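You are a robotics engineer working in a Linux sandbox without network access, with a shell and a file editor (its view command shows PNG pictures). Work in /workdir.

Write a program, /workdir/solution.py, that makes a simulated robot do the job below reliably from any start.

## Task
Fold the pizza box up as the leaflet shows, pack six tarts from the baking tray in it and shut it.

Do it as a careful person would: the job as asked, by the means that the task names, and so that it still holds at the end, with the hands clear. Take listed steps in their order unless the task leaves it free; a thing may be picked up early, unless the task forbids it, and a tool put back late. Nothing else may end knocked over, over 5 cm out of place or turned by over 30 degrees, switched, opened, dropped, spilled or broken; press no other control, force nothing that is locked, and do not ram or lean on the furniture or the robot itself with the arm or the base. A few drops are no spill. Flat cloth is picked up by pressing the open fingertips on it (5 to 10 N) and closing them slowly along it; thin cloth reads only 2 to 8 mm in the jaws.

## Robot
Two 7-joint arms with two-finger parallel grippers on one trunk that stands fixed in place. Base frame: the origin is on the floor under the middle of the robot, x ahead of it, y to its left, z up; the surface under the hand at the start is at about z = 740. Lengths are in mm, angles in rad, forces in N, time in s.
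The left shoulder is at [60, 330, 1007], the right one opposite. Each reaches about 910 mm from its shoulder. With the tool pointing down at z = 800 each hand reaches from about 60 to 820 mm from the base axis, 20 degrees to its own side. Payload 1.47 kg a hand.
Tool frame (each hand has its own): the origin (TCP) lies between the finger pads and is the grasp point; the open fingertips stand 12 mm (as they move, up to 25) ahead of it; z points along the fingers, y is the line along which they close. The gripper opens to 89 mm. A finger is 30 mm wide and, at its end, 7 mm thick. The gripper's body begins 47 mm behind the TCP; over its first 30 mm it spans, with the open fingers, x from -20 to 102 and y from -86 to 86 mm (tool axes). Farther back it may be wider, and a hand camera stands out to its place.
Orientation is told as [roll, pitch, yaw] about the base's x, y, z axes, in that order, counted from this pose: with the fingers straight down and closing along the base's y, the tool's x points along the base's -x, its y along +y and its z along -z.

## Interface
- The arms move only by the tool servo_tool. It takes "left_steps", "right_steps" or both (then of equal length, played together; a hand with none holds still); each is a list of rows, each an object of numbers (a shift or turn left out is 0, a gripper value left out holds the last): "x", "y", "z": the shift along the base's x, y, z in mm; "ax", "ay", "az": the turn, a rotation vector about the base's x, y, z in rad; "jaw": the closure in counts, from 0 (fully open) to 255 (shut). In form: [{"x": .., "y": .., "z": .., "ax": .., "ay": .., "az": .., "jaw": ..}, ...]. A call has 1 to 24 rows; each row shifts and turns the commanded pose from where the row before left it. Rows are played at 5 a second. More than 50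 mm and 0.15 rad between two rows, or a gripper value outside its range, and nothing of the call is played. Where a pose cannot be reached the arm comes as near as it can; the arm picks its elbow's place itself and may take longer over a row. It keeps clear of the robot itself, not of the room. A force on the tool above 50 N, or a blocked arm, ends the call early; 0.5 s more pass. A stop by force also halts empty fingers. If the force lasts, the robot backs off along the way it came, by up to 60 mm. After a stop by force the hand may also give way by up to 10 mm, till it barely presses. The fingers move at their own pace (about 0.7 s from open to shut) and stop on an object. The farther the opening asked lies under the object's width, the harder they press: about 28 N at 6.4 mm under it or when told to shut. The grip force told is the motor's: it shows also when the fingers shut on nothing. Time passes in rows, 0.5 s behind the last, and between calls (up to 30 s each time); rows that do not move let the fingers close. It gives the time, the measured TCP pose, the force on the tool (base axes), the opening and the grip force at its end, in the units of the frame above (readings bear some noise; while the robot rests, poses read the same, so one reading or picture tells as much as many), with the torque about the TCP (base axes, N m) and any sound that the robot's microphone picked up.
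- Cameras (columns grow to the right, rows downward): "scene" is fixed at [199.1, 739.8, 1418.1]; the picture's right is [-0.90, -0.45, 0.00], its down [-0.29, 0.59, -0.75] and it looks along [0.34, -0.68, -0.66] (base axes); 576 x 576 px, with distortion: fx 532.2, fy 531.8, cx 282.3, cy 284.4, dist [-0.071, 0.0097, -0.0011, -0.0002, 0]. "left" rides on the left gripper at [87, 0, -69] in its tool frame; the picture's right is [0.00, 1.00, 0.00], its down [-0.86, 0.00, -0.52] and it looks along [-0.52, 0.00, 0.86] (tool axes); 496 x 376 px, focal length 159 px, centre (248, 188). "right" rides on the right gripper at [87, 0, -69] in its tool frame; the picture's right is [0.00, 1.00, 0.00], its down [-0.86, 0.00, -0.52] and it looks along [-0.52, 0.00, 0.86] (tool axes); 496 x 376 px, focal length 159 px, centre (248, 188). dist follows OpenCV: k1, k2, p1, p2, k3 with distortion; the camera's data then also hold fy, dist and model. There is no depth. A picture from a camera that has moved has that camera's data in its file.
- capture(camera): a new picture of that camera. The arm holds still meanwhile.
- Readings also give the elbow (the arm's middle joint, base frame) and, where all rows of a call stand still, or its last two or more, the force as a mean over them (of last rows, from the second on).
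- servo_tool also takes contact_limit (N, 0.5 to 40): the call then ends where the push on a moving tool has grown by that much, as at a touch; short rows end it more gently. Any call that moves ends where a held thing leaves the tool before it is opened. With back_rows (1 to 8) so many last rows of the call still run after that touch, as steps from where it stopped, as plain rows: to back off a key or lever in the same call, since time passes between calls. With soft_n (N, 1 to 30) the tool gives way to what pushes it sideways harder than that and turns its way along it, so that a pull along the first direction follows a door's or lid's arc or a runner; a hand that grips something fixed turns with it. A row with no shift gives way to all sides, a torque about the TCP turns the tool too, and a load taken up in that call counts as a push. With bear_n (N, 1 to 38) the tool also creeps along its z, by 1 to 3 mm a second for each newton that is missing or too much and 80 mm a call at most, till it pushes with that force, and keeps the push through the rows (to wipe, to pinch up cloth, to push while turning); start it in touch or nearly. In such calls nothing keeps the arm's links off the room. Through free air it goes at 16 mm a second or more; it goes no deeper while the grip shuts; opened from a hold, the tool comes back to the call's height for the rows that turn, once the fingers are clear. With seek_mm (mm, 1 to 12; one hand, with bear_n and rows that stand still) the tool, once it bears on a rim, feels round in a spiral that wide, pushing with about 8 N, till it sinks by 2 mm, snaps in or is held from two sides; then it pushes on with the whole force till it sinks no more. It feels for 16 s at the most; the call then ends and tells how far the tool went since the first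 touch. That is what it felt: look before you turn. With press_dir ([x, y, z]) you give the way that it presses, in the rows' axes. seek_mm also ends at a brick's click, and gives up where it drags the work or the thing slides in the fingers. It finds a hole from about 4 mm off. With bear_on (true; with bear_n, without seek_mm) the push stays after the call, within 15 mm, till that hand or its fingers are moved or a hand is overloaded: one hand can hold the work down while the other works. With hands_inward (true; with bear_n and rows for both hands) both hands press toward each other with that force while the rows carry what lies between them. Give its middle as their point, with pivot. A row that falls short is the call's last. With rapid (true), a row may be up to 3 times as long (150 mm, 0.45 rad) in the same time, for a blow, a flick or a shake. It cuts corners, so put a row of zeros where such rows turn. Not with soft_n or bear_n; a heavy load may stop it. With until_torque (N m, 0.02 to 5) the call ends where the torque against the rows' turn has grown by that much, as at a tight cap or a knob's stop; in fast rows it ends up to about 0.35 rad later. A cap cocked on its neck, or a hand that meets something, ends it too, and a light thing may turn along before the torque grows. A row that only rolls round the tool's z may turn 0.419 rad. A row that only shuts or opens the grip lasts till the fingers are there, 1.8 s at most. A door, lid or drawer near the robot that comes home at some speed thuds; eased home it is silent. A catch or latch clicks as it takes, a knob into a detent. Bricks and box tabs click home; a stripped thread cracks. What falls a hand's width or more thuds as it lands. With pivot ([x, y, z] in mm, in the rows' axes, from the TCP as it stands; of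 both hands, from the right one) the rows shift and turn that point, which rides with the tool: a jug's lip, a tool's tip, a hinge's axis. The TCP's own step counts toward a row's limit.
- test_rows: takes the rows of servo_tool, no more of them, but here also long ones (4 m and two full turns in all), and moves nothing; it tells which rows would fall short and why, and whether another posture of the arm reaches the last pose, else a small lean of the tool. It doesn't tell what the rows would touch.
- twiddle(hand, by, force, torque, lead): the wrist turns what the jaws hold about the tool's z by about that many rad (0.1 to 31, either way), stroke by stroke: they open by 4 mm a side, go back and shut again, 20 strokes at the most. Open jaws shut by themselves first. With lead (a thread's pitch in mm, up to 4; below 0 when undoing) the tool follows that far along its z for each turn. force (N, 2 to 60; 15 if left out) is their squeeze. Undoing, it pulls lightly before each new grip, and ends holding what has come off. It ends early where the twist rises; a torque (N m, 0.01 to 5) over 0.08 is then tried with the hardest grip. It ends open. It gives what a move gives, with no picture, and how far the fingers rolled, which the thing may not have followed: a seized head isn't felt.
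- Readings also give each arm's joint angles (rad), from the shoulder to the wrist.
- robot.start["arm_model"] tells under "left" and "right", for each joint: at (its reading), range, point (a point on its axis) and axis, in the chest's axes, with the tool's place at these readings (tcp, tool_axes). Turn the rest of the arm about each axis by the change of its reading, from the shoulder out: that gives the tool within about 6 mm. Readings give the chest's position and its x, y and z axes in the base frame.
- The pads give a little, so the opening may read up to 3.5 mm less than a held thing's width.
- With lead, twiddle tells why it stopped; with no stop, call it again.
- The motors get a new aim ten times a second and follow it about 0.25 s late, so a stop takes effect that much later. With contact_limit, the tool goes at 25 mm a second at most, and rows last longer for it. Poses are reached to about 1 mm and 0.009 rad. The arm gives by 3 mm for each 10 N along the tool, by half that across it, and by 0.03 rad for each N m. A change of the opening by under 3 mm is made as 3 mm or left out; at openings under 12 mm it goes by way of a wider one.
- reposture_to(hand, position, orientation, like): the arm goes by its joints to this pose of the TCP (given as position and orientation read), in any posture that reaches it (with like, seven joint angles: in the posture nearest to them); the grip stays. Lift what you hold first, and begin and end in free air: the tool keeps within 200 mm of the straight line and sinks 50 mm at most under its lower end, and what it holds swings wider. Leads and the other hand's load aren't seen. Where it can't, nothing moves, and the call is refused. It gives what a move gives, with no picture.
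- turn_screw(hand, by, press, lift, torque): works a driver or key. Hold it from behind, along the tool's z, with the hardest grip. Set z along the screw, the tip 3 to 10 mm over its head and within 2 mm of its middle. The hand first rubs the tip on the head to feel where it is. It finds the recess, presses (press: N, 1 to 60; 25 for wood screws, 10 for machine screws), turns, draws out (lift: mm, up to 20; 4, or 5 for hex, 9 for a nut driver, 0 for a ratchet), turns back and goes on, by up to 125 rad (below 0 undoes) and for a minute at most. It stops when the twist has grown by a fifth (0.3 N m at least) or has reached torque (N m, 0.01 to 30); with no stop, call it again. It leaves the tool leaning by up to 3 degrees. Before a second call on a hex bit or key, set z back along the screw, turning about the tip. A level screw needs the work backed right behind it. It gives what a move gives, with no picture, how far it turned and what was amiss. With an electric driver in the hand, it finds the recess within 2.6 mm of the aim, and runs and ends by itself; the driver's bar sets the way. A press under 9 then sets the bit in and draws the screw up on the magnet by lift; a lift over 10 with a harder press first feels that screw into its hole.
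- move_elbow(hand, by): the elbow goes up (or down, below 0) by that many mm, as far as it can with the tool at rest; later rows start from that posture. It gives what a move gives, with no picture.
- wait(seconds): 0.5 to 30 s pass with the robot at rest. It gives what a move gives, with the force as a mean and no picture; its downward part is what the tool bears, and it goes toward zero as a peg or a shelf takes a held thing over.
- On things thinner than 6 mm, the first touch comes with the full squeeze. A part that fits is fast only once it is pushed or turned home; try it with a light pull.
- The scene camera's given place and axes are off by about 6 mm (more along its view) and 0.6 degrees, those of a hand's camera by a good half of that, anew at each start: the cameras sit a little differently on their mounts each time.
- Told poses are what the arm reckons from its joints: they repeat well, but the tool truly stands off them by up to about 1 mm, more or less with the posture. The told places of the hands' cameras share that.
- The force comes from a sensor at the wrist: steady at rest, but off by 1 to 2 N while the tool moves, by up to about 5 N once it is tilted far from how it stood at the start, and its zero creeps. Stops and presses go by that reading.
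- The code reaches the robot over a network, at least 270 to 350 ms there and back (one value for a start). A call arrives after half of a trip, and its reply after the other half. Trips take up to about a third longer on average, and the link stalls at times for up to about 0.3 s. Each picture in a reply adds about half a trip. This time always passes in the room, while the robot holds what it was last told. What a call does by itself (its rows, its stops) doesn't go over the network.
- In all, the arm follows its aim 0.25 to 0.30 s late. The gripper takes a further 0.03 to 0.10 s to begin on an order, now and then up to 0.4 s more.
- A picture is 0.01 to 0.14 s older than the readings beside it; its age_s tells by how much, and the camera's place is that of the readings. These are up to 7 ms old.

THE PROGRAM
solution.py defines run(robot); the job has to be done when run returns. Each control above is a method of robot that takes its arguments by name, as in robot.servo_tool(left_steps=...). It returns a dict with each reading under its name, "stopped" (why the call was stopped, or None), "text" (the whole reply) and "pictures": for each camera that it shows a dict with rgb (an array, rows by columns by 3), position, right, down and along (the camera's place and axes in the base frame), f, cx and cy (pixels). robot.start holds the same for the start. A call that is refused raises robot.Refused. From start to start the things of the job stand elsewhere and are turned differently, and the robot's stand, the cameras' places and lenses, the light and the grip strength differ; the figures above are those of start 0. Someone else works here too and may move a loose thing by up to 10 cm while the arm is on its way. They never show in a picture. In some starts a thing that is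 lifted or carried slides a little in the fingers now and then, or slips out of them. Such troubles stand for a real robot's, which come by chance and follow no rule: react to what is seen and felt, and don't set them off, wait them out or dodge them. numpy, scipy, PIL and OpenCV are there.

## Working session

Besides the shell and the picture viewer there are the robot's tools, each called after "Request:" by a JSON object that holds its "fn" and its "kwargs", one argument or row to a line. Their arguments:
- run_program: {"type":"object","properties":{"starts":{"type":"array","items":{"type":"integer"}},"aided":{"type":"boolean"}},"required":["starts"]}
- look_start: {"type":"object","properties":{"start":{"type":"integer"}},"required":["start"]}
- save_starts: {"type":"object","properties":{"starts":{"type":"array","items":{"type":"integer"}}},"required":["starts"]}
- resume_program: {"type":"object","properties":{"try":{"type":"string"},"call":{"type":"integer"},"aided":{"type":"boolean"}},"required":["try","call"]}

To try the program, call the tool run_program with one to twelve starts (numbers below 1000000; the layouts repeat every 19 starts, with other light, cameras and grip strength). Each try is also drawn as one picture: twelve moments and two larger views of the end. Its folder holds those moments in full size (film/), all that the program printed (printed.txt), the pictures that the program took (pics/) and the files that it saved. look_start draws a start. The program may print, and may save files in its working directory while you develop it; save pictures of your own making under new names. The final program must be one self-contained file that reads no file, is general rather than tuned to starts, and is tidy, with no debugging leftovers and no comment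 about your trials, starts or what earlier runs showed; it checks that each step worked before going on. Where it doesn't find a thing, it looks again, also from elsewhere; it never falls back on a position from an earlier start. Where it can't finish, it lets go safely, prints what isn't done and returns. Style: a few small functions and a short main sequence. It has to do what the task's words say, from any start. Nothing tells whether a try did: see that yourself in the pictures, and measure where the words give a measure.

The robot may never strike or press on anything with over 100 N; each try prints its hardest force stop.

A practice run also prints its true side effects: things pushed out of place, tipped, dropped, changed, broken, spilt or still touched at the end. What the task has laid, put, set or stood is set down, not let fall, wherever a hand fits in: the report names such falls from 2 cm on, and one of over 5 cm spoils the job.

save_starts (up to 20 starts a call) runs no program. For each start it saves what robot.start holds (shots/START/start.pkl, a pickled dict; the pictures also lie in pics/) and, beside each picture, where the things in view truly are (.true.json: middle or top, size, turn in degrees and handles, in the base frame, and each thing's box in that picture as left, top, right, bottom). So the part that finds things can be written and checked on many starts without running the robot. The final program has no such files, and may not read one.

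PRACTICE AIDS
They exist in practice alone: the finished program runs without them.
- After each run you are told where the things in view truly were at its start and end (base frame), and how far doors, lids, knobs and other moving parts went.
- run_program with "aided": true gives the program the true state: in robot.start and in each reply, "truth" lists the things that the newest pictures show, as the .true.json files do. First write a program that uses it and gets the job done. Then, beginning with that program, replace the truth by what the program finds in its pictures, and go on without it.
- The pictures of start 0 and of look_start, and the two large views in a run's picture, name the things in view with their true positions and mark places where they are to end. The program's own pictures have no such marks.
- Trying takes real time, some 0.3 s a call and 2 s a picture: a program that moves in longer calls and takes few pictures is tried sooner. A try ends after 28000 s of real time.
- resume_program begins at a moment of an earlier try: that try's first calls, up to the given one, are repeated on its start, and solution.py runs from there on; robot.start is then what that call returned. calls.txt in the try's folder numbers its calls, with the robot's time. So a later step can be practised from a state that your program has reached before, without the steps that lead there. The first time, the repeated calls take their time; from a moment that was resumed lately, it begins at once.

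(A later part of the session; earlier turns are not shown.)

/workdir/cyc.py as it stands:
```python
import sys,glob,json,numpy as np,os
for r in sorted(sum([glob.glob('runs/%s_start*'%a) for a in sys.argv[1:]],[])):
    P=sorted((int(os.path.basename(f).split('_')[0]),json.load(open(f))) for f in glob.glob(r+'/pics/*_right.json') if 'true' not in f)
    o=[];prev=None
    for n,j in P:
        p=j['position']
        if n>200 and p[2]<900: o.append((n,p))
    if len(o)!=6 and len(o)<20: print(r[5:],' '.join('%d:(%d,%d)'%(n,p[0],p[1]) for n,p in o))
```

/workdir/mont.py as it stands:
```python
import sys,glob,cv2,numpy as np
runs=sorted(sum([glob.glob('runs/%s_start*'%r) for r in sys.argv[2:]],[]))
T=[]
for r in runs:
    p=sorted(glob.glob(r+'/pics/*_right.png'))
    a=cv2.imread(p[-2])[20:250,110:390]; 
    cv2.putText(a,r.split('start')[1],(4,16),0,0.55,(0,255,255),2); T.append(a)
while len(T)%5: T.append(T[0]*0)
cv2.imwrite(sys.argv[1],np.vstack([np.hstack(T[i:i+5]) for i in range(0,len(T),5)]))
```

View /workdir/m126.png

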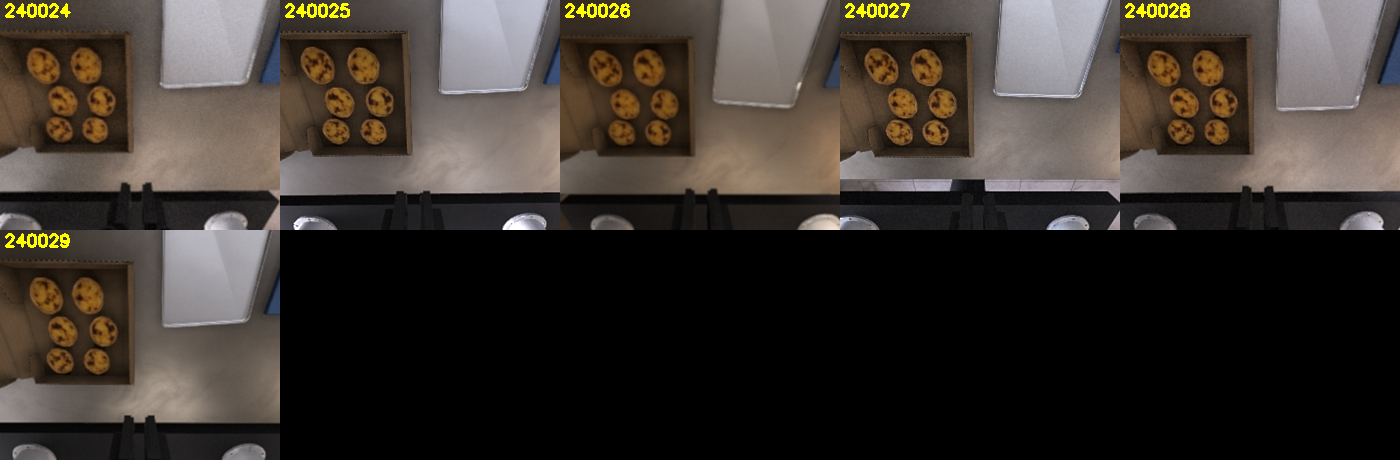

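Request:
{"fn": "run_program", "kwargs": {
  "starts": [240030,240031,240032,240033,240034,240035,240036]
}}

```text
start 240030: the program ran to its end; ended at 923 s after 417 calls; force stops 0; side effects: none; picture: runs/127_start240030/film.png
truly, at the start (base frame, mm): pizza box middle [647.0, 189.0, 741.0], turned 1.0 degrees; tart middle [578.0, -125.0, 754.0], turned -154.0 degrees; pizza box inside top [647.0, 191.0, 743.0], turned 1.0 degrees; tart middle [497.0, -211.0, 754.0], turned 149.0 degrees; tart middle [662.0, -122.0, 754.0], turned -40.0 degrees; tart middle [494.0, -128.0, 754.0], turned 92.0 degrees; tart middle [581.0, -208.0, 754.0], turned -97.0 degrees; tart middle [664.0, -205.0, 754.0], turned 17.0 degrees; baking tray middle [579.0, -167.0, 744.0], turned 92.0 degrees; pizza box left side middle [527.0, 187.0, 741.0], turned to 0.0 degrees (shut 90.0, open 0.0); rinse arm middle [655.0, -360.0, 762.0], turned 0.0 degrees; pizza box left back ear middle [526.0, 311.0, 741.0], turned to 0.0 degrees (shut 90.0, open 0.0); pizza box left front ear middle [529.0, 61.0, 741.0], turned to -0.0 degrees (shut 90.0, open 0.0); wash arm middle [655.0, -435.0, 764.0], turned 0.0 degrees; pizza box inner wall middle [649.0, 14.0, 741.0], turned to 0.0 degrees (shut 90.0, open 0.0); wash nozzle middle [545.0, -515.0, 764.0], turned -90.0 degrees
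truly, at the end (base frame, mm): pizza box middle [436.0, 60.0, 741.0], turned 0.0 degrees; tart middle [494.0, 107.0, 753.0], turned 92.0 degrees; pizza box inside top [436.0, 61.0, 743.0], turned 0.0 degrees; tart middle [380.0, 110.0, 753.0], turned 149.0 degrees; pizza box wall top middle [435.0, -39.0, 786.0], turned to 92.1 degrees (shut 90.0, open 0.0); pizza box front wall middle [435.0, -42.0, 764.0], turned to 89.4 degrees (shut 90.0, open 0.0); pizza box inner wall middle [435.0, -35.0, 764.0], turned to 87.0 degrees (shut 90.0, open 0.0); pizza box lid flap middle [435.0, -31.0, 762.0], turned to 84.9 degrees (shut 90.0, open 0.0); pizza box lid middle [436.0, 67.0, 783.0], turned to 94.7 degrees (shut 90.0, open 0.0); pizza box right front ear middle [503.0, -39.0, 764.0], turned to 89.6 degrees (shut 90.0, open 0.0); pizza box left lid wing middle [343.0, 65.0, 765.0], turned to 87.7 degrees (shut 90.0, open 0.0); pizza box left side middle [339.0, 60.0, 764.0], turned to 90.0 degrees (shut 90.0, open 0.0); pizza box right lid wing middle [529.0, 64.0, 765.0], turned to 87.7 degrees (shut 90.0, open 0.0); pizza box right side middle [532.0, 59.0, 764.0], turned to 90.0 degrees (shut 90.0, open 0.0); pizza box left back ear middle [366.0, 159.0, 764.0], turned to 89.4 degrees (shut 90.0, open 0.0); pizza box back wall middle [437.0, 162.0, 764.0], turned to 87.3 degrees (shut 90.0, open 0.0)
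truly, parts that move: pizza box left side turns from 90 (shut) to 0 (open) degrees: 0 at the start, 0 to 153.2 on the way, 90 at the end; pizza box left back ear turns from 90 (shut) to 0 (open) degrees: 0 at the start, -54.2 to 151.4 on the way, 89.4 at the end; pizza box left front ear turns from 90 (shut) to 0 (open) degrees: -0 at the start, -54.3 to 148.9 on the way, 89.6 at the end; pizza box inner wall turns from 90 (shut) to 0 (open) degrees: 0 at the start, 0 to 110 on the way, 87 at the end; pizza box left lid wing turns from 90 (shut) to 0 (open) degrees: 0 at the start, -0.2 to 144.9 on the way, 87.7 at the end; pizza box lid flap turns from 90 (shut) to 0 (open) degrees: 0 at the start, -1.6 to 114.1 on the way, 84.9 at the end; pizza box lid turns from 90 (shut) to 0 (open) degrees: 0 at the start, -1.4 to 94.7 on the way, 94.7 at the end; pizza box wall top turns from 90 (shut) to 0 (open) degrees: 0 at the start, 0 to 98.5 on the way, 92.1 at the end
The box is folded, packed with six tarts and shut.

start 240031: the program ran to its end; ended at 1002 s after 435 calls; force stops 0; side effects: none; picture: runs/127_start240031/film.png
truly, at the start (base frame, mm): pizza box middle [428.0, 122.0, 741.0], turned 25.0 degrees; tart middle [534.0, -142.0, 754.0], turned 80.0 degrees; pizza box inside top [428.0, 123.0, 743.0], turned 25.0 degrees; tart middle [601.0, -238.0, 754.0], turned -109.0 degrees; tart middle [699.0, -172.0, 754.0], turned -52.0 degrees; tart middle [616.0, -157.0, 754.0], turned -166.0 degrees; tart middle [684.0, -253.0, 754.0], turned 5.0 degrees; tart middle [519.0, -223.0, 754.0], turned 137.0 degrees; pizza box right side middle [536.0, 172.0, 741.0], turned to 0.0 degrees (shut 90.0, open 0.0); pizza box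 front wall middle [481.0, 9.0, 741.0], turned to -0.0 degrees (shut 90.0, open 0.0); pizza box right front ear middle [590.0, 57.0, 741.0], turned to -0.0 degrees (shut 90.0, open 0.0); pizza box wall top middle [492.0, -14.0, 741.0], turned to 0.0 degrees (shut 90.0, open 0.0); pizza box inner wall middle [502.0, -37.0, 741.0], turned to 0.0 degrees (shut 90.0, open 0.0); pizza box left side middle [320.0, 71.0, 741.0], turned to 0.0 degrees (shut 90.0, open 0.0); pizza box back wall middle [376.0, 234.0, 741.0], turned to -0.0 degrees (shut 90.0, open 0.0); pizza box right back ear middle [484.0, 284.0, 741.0], turned to 0.0 degrees (shut 90.0, open 0.0)
truly, at the end (base frame, mm): pizza box middle [440.0, 37.0, 741.0], turned 0.0 degrees; tart middle [496.0, 86.0, 753.0], turned 136.0 degrees; pizza box inside top [440.0, 39.0, 743.0], turned 0.0 degrees; tart middle [383.0, 88.0, 753.0], turned 80.0 degrees; pizza box wall top middle [439.0, -62.0, 786.0], turned to 92.0 degrees (shut 90.0, open 0.0); pizza box front wall middle [439.0, -65.0, 764.0], turned to 89.4 degrees (shut 90.0, open 0.0); pizza box inner wall middle [439.0, -58.0, 764.0], turned to 87.1 degrees (shut 90.0, open 0.0); pizza box lid flap middle [439.0, -53.0, 762.0], turned to 85.0 degrees (shut 90.0, open 0.0); pizza box lid middle [440.0, 44.0, 783.0], turned to 94.6 degrees (shut 90.0, open 0.0); pizza box left lid wing middle [347.0, 42.0, 766.0], turned to 87.7 degrees (shut 90.0, open 0.0); pizza box left side middle [343.0, 38.0, 764.0], turned to 90.1 degrees (shut 90.0, open 0.0); pizza box right lid wing middle [532.0, 41.0, 766.0], turned to 87.7 degrees (shut 90.0, open 0.0); pizza box right side middle [536.0, 36.0, 764.0], turned to 90.2 degrees (shut 90.0, open 0.0); pizza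 box left back ear middle [369.0, 136.0, 764.0], turned to 89.4 degrees (shut 90.0, open 0.0); pizza box back wall middle [440.0, 140.0, 764.0], turned to 87.3 degrees (shut 90.0, open 0.0); pizza box right back ear middle [511.0, 135.0, 764.0], turned to 89.4 degrees (shut 90.0, open 0.0)
truly, parts that move: pizza box right side turns from 90 (shut) to 0 (open) degrees: 0 at the start, -0.1 to 158.9 on the way, 90.2 at the end; pizza box front wall turns from 90 (shut) to 0 (open) degrees: -0 at the start, -0 to 90.8 on the way, 89.4 at the end; pizza box right front ear turns from 90 (shut) to 0 (open) degrees: -0 at the start, -72.7 to 153.3 on the way, 89.6 at the end; pizza box wall top turns from 90 (shut) to 0 (open) degrees: 0 at the start, 0 to 98.5 on the way, 92 at the end; pizza box inner wall turns from 90 (shut) to 0 (open) degrees: 0 at the start, 0 to 108.7 on the way, 87.1 at the end; pizza box left side turns from 90 (shut) to 0 (open) degrees: 0 at the start, 0 to 152.5 on the way, 90.1 at the end; pizza box back wall turns from 90 (shut) to 0 (open) degrees: -0 at the start, -2.4 to 90.5 on the way, 87.3 at the end; pizza box right back ear turns from 90 (shut) to 0 (open) degrees: 0 at the start, -72.7 to 151.2 on the way, 89.4 at the end
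The box is folded, packed with six tarts and shut.

start 240032: the program ran to its end; ended at 976 s after 444 calls; force stops 0; side effects: none; picture: runs/127_start240032/film.png
truly, at the start (base frame, mm): pizza box middle [607.0, 254.0, 741.0], turned 11.0 degrees; tart middle [660.0, -112.0, 754.0], turned -98.0 degrees; pizza box inside top [606.0, 256.0, 743.0], turned 11.0 degrees; tart middle [744.0, -111.0, 754.0], turned 16.0 degrees; tart middle [658.0, -29.0, 754.0], turned -155.0 degrees; tart middle [574.0, -31.0, 754.0], turned 91.0 degrees; tart middle [576.0, -114.0, 754.0], turned 148.0 degrees; tart middle [742.0, -28.0, 754.0], turned -41.0 degrees; pizza box left side middle [490.0, 231.0, 741.0], turned to 0.0 degrees (shut 90.0, open 0.0); pizza box left back ear middle [466.0, 352.0, 741.0], turned to 0.0 degrees (shut 90.0, open 0.0); pizza box left front ear middle [514.0, 107.0, 741.0], turned to -0.0 degrees (shut 90.0, open 0.0); rinse arm middle [655.0, -260.0, 762.0], turned 0.0 degrees; baking tray middle [659.0, -71.0, 744.0], turned 91.0 degrees; pizza box back wall middle [583.0, 376.0, 741.0], turned to -0.0 degrees (shut 90.0, open 0.0); wash nozzle middle [545.0, -415.0, 764.0], turned -90.0 degrees; pizza box front wall middle [631.0, 132.0, 741.0], turned to -0.0 degrees (shut 90.0, open 0.0)
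truly, at the end (base frame, mm): pizza box middle [437.0, 153.0, 741.0], turned 0.0 degrees; pizza box inside top [437.0, 155.0, 743.0], turned 0.0 degrees; tart middle [436.0, 183.0, 753.0], turned -153.0 degrees; pizza box wall top middle [437.0, 55.0, 786.0], turned to 92.1 degrees (shut 90.0, open 0.0); pizza box front wall middle [437.0, 51.0, 764.0], turned to 89.4 degrees (shut 90.0, open 0.0); pizza box inner wall middle [437.0, 59.0, 764.0], turned to 87.0 degrees (shut 90.0, open 0.0); pizza box lid flap middle [437.0, 63.0, 762.0], turned to 85.0 degrees (shut 90.0, open 0.0); pizza box lid middle [437.0, 160.0, 783.0], turned to 94.6 degrees (shut 90.0, open 0.0); pizza box right front ear middle [505.0, 54.0, 764.0], turned to 89.6 degrees (shut 90.0, open 0.0); pizza box left lid wing middle [345.0, 159.0, 766.0], turned to 87.7 degrees (shut 90.0, open 0.0); pizza box left side middle [341.0, 154.0, 764.0], turned to 90.3 degrees (shut 90.0, open 0.0); pizza box right lid wing middle [530.0, 157.0, 766.0], turned to 87.7 degrees (shut 90.0, open 0.0); pizza box right side middle [534.0, 153.0, 764.0], turned to 90.2 degrees (shut 90.0, open 0.0); pizza box left back ear middle [367.0, 252.0, 764.0], turned to 89.4 degrees (shut 90.0, open 0.0); pizza box back wall middle [438.0, 256.0, 764.0], turned to 87.3 degrees (shut 90.0, open 0.0); pizza box right back ear middle [509.0, 251.0, 764.0], turned to 89.4 degrees (shut 90.0, open 0.0)
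truly, parts that move: pizza box left side turns from 90 (shut) to 0 (open) degrees: 0 at the start, 0 to 150.9 on the way, 90.3 at the end; pizza box left back ear turns from 90 (shut) to 0 (open) degrees: 0 at the start, -46 to 149.1 on the way, 89.4 at the end; pizza box left front ear turns from 90 (shut) to 0 (open) degrees: -0 at the start, -46.1 to 151.3 on the way, 89.6 at the end; pizza box back wall turns from 90 (shut) to 0 (open) degrees: -0 at the start, -2.5 to 90.6 on the way, 87.3 at the end; pizza box front wall turns from 90 (shut) to 0 (open) degrees: -0 at the start, -0 to 90.7 on the way, 89.4 at the end; pizza box left lid wing turns from 90 (shut) to 0 (open) degrees: 0 at the start, 0 to 144.8 on the way, 87.7 at the end; pizza box lid turns from 90 (shut) to 0 (open) degrees: 0 at the start, -1.4 to 94.6 on the way, 94.6 at the end; pizza box lid flap turns from 90 (shut) to 0 (open) degrees: 0 at the start, -4.4 to 114.8 on the way, 85 at the end
The box is folded, packed with six tarts and shut.

start 240033: the program ran to its end; ended at 1045 s after 460 calls; force stops 0; side effects: none; picture: runs/127_start240033/film.png
truly, at the start (base frame, mm): pizza box middle [473.0, 272.0, 742.0], turned 39.0 degrees; tart middle [678.0, 35.0, 754.0], turned -37.0 degrees; pizza box inside top [472.0, 274.0, 743.0], turned 39.0 degrees; tart middle [511.0, 20.0, 754.0], turned 95.0 degrees; tart middle [602.0, -55.0, 754.0], turned -94.0 degrees; tart middle [518.0, -62.0, 754.0], turned 152.0 degrees; tart middle [595.0, 27.0, 754.0], turned -151.0 degrees; tart middle [686.0, -48.0, 754.0], turned 20.0 degrees; rinse arm middle [605.0, -210.0, 762.0], turned 0.0 degrees; wash arm middle [605.0, -285.0, 764.0], turned 0.0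 degrees; baking tray middle [598.0, -14.0, 744.0], turned 95.0 degrees; pizza box right side middle [566.0, 348.0, 741.0], turned to -0.0 degrees (shut 90.0, open 0.0); pizza box back wall middle [395.0, 368.0, 741.0], turned to -0.0 degrees (shut 90.0, open 0.0); pizza box right back ear middle [487.0, 443.0, 742.0], turned to 0.0 degrees (shut 90.0, open 0.0); wash nozzle middle [495.0, -365.0, 764.0], turned -90.0 degrees; pizza box left side middle [381.0, 197.0, 742.0], turned to 0.0 degrees (shut 90.0, open 0.0)
truly, at the end (base frame, mm): pizza box middle [439.0, 216.0, 741.0], turned -1.0 degrees; pizza box inside top [439.0, 218.0, 743.0], turned -1.0 degrees; tart middle [383.0, 265.0, 753.0], turned 153.0 degrees; tart middle [384.0, 190.0, 753.0], turned -37.0 degrees; pizza box wall top middle [438.0, 118.0, 786.0], turned to 92.2 degrees (shut 90.0, open 0.0); pizza box front wall middle [438.0, 115.0, 764.0], turned to 89.4 degrees (shut 90.0, open 0.0); pizza box inner wall middle [438.0, 122.0, 764.0], turned to 86.9 degrees (shut 90.0, open 0.0); pizza box lid flap middle [438.0, 126.0, 762.0], turned to 85.1 degrees (shut 90.0, open 0.0); pizza box lid middle [439.0, 223.0, 783.0], turned to 94.5 degrees (shut 90.0, open 0.0); pizza box left lid wing middle [347.0, 222.0, 765.0], turned to 87.7 degrees (shut 90.0, open 0.0); pizza box left side middle [343.0, 217.0, 764.0], turned to 90.1 degrees (shut 90.0, open 0.0); pizza box right lid wing middle [532.0, 220.0, 765.0], turned to 87.7 degrees (shut 90.0, open 0.0); pizza box right side middle [536.0, 215.0, 764.0], turned to 90.1 degrees (shut 90.0, open 0.0); pizza box left back ear middle [369.0, 316.0, 764.0], turned to 89.4 degrees (shut 90.0, open 0.0); pizza box back wall middle [440.0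, 319.0, 764.0], turned to 87.4 degrees (shut 90.0, open 0.0); pizza box right back ear middle [511.0, 314.0, 764.0], turned to 89.4 degrees (shut 90.0, open 0.0)
truly, parts that move: pizza box right side turns from 90 (shut) to 0 (open) degrees: -0 at the start, -0.1 to 158.9 on the way, 90.1 at the end; pizza box back wall turns from 90 (shut) to 0 (open) degrees: -0 at the start, -2.4 to 90.6 on the way, 87.4 at the end; pizza box right back ear turns from 90 (shut) to 0 (open) degrees: 0 at the start, -72.9 to 152.4 on the way, 89.4 at the end; pizza box left side turns from 90 (shut) to 0 (open) degrees: 0 at the start, 0 to 152.3 on the way, 90.1 at the end; pizza box right lid wing turns from 90 (shut) to 0 (open) degrees: 0 at the start, -0.3 to 143.3 on the way, 87.7 at the end; pizza box lid turns from 90 (shut) to 0 (open) degrees: 0 at the start, -1.4 to 94.5 on the way, 94.5 at the end; pizza box inner wall turns from 90 (shut) to 0 (open) degrees: 0 at the start, 0 to 109.1 on the way, 86.9 at the end; pizza box left front ear turns from 90 (shut) to 0 (open) degrees: 0 at the start, -51.4 to 150.2 on the way, 89.6 at the end
The box is folded, packed with six tarts and shut.

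start 240034: the program ran to its end; ended at 923 s after 421 calls; force stops 0; side effects: none; picture: runs/127_start240034/film.png
truly, at the start (base frame, mm): pizza box middle [576.0, 196.0, 741.0], turned -3.0 degrees; tart middle [712.0, -80.0, 754.0], turned -157.0 degrees; pizza box inside top [576.0, 198.0, 743.0], turned -3.0 degrees; tart middle [628.0, -79.0, 754.0], turned 89.0 degrees; tart middle [796.0, -81.0, 754.0], turned -43.0 degrees; tart middle [711.0, -163.0, 754.0], turned -100.0 degrees; tart middle [795.0, -164.0, 754.0], turned 14.0 degrees; tart middle [627.0, -162.0, 754.0], turned 146.0 degrees; pizza box left side middle [457.0, 203.0, 741.0], turned to 0.0 degrees (shut 90.0, open 0.0); pizza box left back ear middle [465.0, 327.0, 741.0], turned to 0.0 degrees (shut 90.0, open 0.0); pizza box left front ear middle [449.0, 77.0, 741.0], turned to -0.0 degrees (shut 90.0, open 0.0); pizza box back wall middle [583.0, 320.0, 741.0], turned to -0.0 degrees (shut 90.0, open 0.0); pizza box front wall middle [568.0, 72.0, 741.0], turned to -0.0 degrees (shut 90.0, open 0.0); pizza box wall top middle [567.0, 46.0, 741.0], turned to 0.0 degrees (shut 90.0, open 0.0); wash nozzle middle [595.0, -515.0, 764.0], turned -90.0 degrees; pizza box inner wall middle [565.0, 21.0, 741.0], turned to 0.0 degrees (shut 90.0, open 0.0)
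truly, at the end (base frame, mm): pizza box middle [439.0, 104.0, 741.0], turned -1.0 degrees; pizza box inside top [439.0, 105.0, 743.0], turned -1.0 degrees; pizza box wall top middle [438.0, 5.0, 786.0], turned to 92.2 degrees (shut 90.0, open 0.0); pizza box front wall middle [438.0, 2.0, 764.0], turned to 89.4 degrees (shut 90.0, open 0.0); pizza box lid flap middle [438.0, 13.0, 765.0], turned to 85.8 degrees (shut 90.0, open 0.0); pizza box inner wall middle [438.0, 9.0, 764.0], turned to 86.9 degrees (shut 90.0, open 0.0); pizza box lid middle [439.0, 111.0, 785.0], turned to 93.7 degrees (shut 90.0, open 0.0); pizza box right front ear middle [506.0, 4.0, 764.0], turned to 89.6 degrees (shut 90.0, open 0.0); pizza box left lid wing middle [346.0, 109.0, 767.0], turned to 87.7 degrees (shut 90.0, open 0.0); pizza box left side middle [342.0, 105.0, 764.0], turned to 89.9 degrees (shut 90.0, open 0.0); pizza box right lid wing middle [532.0, 107.0, 767.0], turned to 87.7 degrees (shut 90.0, open 0.0); pizza box right side middle [535.0, 102.0, 764.0], turned to 90.0 degrees (shut 90.0, open 0.0); pizza box left back ear middle [369.0, 203.0, 764.0], turned to 89.4 degrees (shut 90.0, open 0.0); pizza box back wall middle [440.0, 206.0, 764.0], turned to 87.2 degrees (shut 90.0, open 0.0); pizza box right back ear middle [511.0, 201.0, 764.0], turned to 89.4 degrees (shut 90.0, open 0.0); baking tray middle [711.0, -121.0, 744.0], turned 89.0 degrees
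truly, parts that move: pizza box left side turns from 90 (shut) to 0 (open) degrees: 0 at the start, 0 to 152.4 on the way, 89.9 at the end; pizza box left back ear turns from 90 (shut) to 0 (open) degrees: 0 at the start, -51.7 to 150.8 on the way, 89.4 at the end; pizza box left front ear turns from 90 (shut) to 0 (open) degrees: -0 at the start, -51.8 to 151 on the way, 89.6 at the end; pizza box back wall turns from 90 (shut) to 0 (open) degrees: -0 at the start, -2.4 to 90.5 on the way, 87.2 at the end; pizza box front wall turns from 90 (shut) to 0 (open) degrees: -0 at the start, -0 to 90.7 on the way, 89.4 at the end; pizza box wall top turns from 90 (shut) to 0 (open) degrees: 0 at the start, 0 to 98.4 on the way, 92.2 at the end; pizza box inner wall turns from 90 (shut) to 0 (open) degrees: 0 at the start, 0 to 109.4 on the way, 86.9 at the end; pizza box left lid wing turns from 90 (shut) to 0 (open) degrees: 0 at the start, -0.4 to 144.6 on the way, 87.7 at the end
The box is folded, packed with six tarts and shut.

start 240035: the program ran to its end; ended at 931 s after 429 calls; force stops 0; side effects: none; picture: runs/127_start240035/film.png
truly, at the start (base frame, mm): pizza box middle [637.0, 188.0, 741.0], turned -27.0 degrees; tart middle [541.0, -202.0, 754.0], turned 144.0 degrees; pizza box inside top [638.0, 190.0, 743.0], turned -27.0 degrees; tart middle [624.0, -206.0, 754.0], turned -102.0 degrees; tart middle [708.0, -210.0, 754.0], turned 12.0 degrees; tart middle [545.0, -119.0, 754.0], turned 87.0 degrees; tart middle [628.0, -123.0, 754.0], turned -159.0 degrees; tart middle [712.0, -127.0, 754.0], turned -45.0 degrees; pizza box left front ear middle [474.0, 129.0, 741.0], turned to -0.0 degrees (shut 90.0, open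 0.0); wash nozzle middle [545.0, -565.0, 764.0], turned -90.0 degrees; pizza box left side middle [531.0, 242.0, 741.0], turned to 0.0 degrees (shut 90.0, open 0.0); wash nozzle middle [545.0, -515.0, 764.0], turned -90.0 degrees; pizza box front wall middle [581.0, 77.0, 741.0], turned to -0.0 degrees (shut 90.0, open 0.0); pizza box wall top middle [569.0, 54.0, 741.0], turned to 0.0 degrees (shut 90.0, open 0.0); pizza box inner wall middle [557.0, 32.0, 741.0], turned to 0.0 degrees (shut 90.0, open 0.0); pizza box left back ear middle [588.0, 352.0, 741.0], turned to 0.0 degrees (shut 90.0, open 0.0)
truly, at the end (base frame, mm): pizza box middle [438.0, 66.0, 741.0], turned 0.0 degrees; pizza box inside top [438.0, 67.0, 743.0], turned 0.0 degrees; pizza box wall top middle [438.0, -33.0, 786.0], turned to 92.3 degrees (shut 90.0, open 0.0); pizza box front wall middle [438.0, -36.0, 764.0], turned to 89.4 degrees (shut 90.0, open 0.0); pizza box inner wall middle [438.0, -29.0, 764.0], turned to 86.8 degrees (shut 90.0, open 0.0); pizza box lid flap middle [438.0, -25.0, 763.0], turned to 85.3 degrees (shut 90.0, open 0.0); pizza box lid middle [438.0, 73.0, 784.0], turned to 94.3 degrees (shut 90.0, open 0.0); pizza box right front ear middle [506.0, -33.0, 764.0], turned to 89.6 degrees (shut 90.0, open 0.0); pizza box left lid wing middle [345.0, 70.0, 766.0], turned to 87.6 degrees (shut 90.0, open 0.0); pizza box left side middle [341.0, 66.0, 764.0], turned to 89.8 degrees (shut 90.0, open 0.0); pizza box right lid wing middle [530.0, 70.0, 766.0], turned to 87.7 degrees (shut 90.0, open 0.0); pizza box right side middle [534.0, 66.0, 764.0], turned to 90.0 degrees (shut 90.0, open 0.0); pizza box left back ear middle [367.0, 164.0, 764.0], turned to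 89.4 degrees (shut 90.0, open 0.0); pizza box back wall middle [438.0, 168.0, 764.0], turned to 87.3 degrees (shut 90.0, open 0.0); pizza box right back ear middle [509.0, 164.0, 764.0], turned to 89.4 degrees (shut 90.0, open 0.0); baking tray middle [626.0, -164.0, 744.0], turned 87.0 degrees
truly, parts that move: pizza box left front ear turns from 90 (shut) to 0 (open) degrees: -0 at the start, -55.1 to 149.9 on the way, 89.6 at the end; pizza box left side turns from 90 (shut) to 0 (open) degrees: 0 at the start, -0.1 to 153.4 on the way, 89.8 at the end; pizza box front wall turns from 90 (shut) to 0 (open) degrees: -0 at the start, -0 to 90.7 on the way, 89.4 at the end; pizza box wall top turns from 90 (shut) to 0 (open) degrees: 0 at the start, 0 to 98.4 on the way, 92.3 at the end; pizza box inner wall turns from 90 (shut) to 0 (open) degrees: 0 at the start, 0 to 109.5 on the way, 86.8 at the end; pizza box left back ear turns from 90 (shut) to 0 (open) degrees: 0 at the start, -55.1 to 149.4 on the way, 89.4 at the end; pizza box left lid wing turns from 90 (shut) to 0 (open) degrees: 0 at the start, -0.3 to 144.6 on the way, 87.6 at the end; pizza box lid turns from 90 (shut) to 0 (open) degrees: 0 at the start, -2.7 to 94.3 on the way, 94.3 at the end
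The box is folded, packed with six tarts and shut.

start 240036: the program ran to its end; ended at 925 s after 422 calls; force stops 0; side effects: none; picture: runs/127_start240036/film.png
truly, at the start (base frame, mm): pizza box middle [586.0, 153.0, 741.0], turned 3.0 degrees; tart middle [707.0, -206.0, 754.0], turned 12.0 degrees; pizza box inside top [586.0, 155.0, 743.0], turned 3.0 degrees; tart middle [628.0, -118.0, 754.0], turned -159.0 degrees; tart middle [711.0, -123.0, 754.0], turned -45.0 degrees; tart middle [623.0, -201.0, 754.0], turned -102.0 degrees; tart middle [539.0, -196.0, 754.0], turned 144.0 degrees; tart middle [544.0, -113.0, 754.0], turned 87.0 degrees; pizza box left side middle [467.0, 147.0, 741.0], turned to 0.0 degrees (shut 90.0, open 0.0); pizza box left front ear middle [473.0, 21.0, 741.0], turned to -0.0 degrees (shut 90.0, open 0.0); baking tray middle [625.0, -159.0, 744.0], turned 87.0 degrees; pizza box left back ear middle [461.0, 271.0, 741.0], turned to 0.0 degrees (shut 90.0, open 0.0); pizza box front wall middle [592.0, 29.0, 741.0], turned to -0.0 degrees (shut 90.0, open 0.0); rinse arm middle [655.0, -360.0, 762.0], turned 0.0 degrees; pizza box wall top middle [593.0, 3.0, 741.0], turned to 0.0 degrees (shut 90.0, open 0.0); pizza box inner wall middle [594.0, -22.0, 741.0], turned to 0.0 degrees (shut 90.0, open 0.0)
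truly, at the end (base frame, mm): pizza box middle [439.0, 72.0, 741.0], turned 0.0 degrees; pizza box inside top [439.0, 74.0, 743.0], turned 0.0 degrees; pizza box wall top middle [438.0, -26.0, 786.0], turned to 92.1 degrees (shut 90.0, open 0.0); pizza box front wall middle [438.0, -30.0, 764.0], turned to 89.4 degrees (shut 90.0, open 0.0); pizza box inner wall middle [438.0, -23.0, 764.0], turned to 87.0 degrees (shut 90.0, open 0.0); pizza box lid flap middle [438.0, -18.0, 762.0], turned to 85.0 degrees (shut 90.0, open 0.0); pizza box lid middle [439.0, 79.0, 783.0], turned to 94.6 degrees (shut 90.0, open 0.0); pizza box right front ear middle [506.0, -26.0, 764.0], turned to 89.6 degrees (shut 90.0, open 0.0); pizza box left lid wing middle [346.0, 77.0, 766.0], turned to 87.7 degrees (shut 90.0, open 0.0); pizza box left side middle [342.0, 72.0, 764.0], turned to 90.2 degrees (shut 90.0, open 0.0); pizza box right lid wing middle [531.0, 76.0, 766.0], turned to 87.7 degrees (shut 90.0, open 0.0); pizza box right side middle [535.0, 72.0, 764.0], turned to 90.3 degrees (shut 90.0, open 0.0); pizza box left back ear middle [368.0, 171.0, 764.0], turned to 89.4 degrees (shut 90.0, open 0.0); pizza box back wall middle [439.0, 175.0, 764.0], turned to 87.3 degrees (shut 90.0, open 0.0); pizza box right back ear middle [510.0, 170.0, 764.0], turned to 89.4 degrees (shut 90.0, open 0.0); baking tray middle [625.0, -159.0, 744.0], turned 86.0 degrees
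truly, parts that move: pizza box left side turns from 90 (shut) to 0 (open) degrees: 0 at the start, 0 to 152.4 on the way, 90.2 at the end; pizza box left front ear turns from 90 (shut) to 0 (open) degrees: -0 at the start, -51.4 to 149.7 on the way, 89.6 at the end; pizza box left back ear turns from 90 (shut) to 0 (open) degrees: 0 at the start, -51.4 to 148.7 on the way, 89.4 at the end; pizza box front wall turns from 90 (shut) to 0 (open) degrees: -0 at the start, -0 to 90.7 on the way, 89.4 at the end; pizza box wall top turns from 90 (shut) to 0 (open) degrees: 0 at the start, 0 to 98.5 on the way, 92.1 at the end; pizza box inner wall turns from 90 (shut) to 0 (open) degrees: 0 at the start, 0 to 110.4 on the way, 87 at the end; pizza box left lid wing turns from 90 (shut) to 0 (open) degrees: 0 at the start, -0.4 to 144.9 on the way, 87.7 at the end; pizza box lid flap turns from 90 (shut) to 0 (open) degrees: 0 at the start, -1.7 to 113.3 on the way, 85 at the end
The box is folded, packed with six tarts and shut.
```

```bash
cd /workdir && python3 mont.py m127.png 127; python3 cyc.py 127
```

```text
127_start240033 376:(606,-62) 399:(669,26) 429:(689,-55) 452:(751,34) 475:(771,-47)
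```

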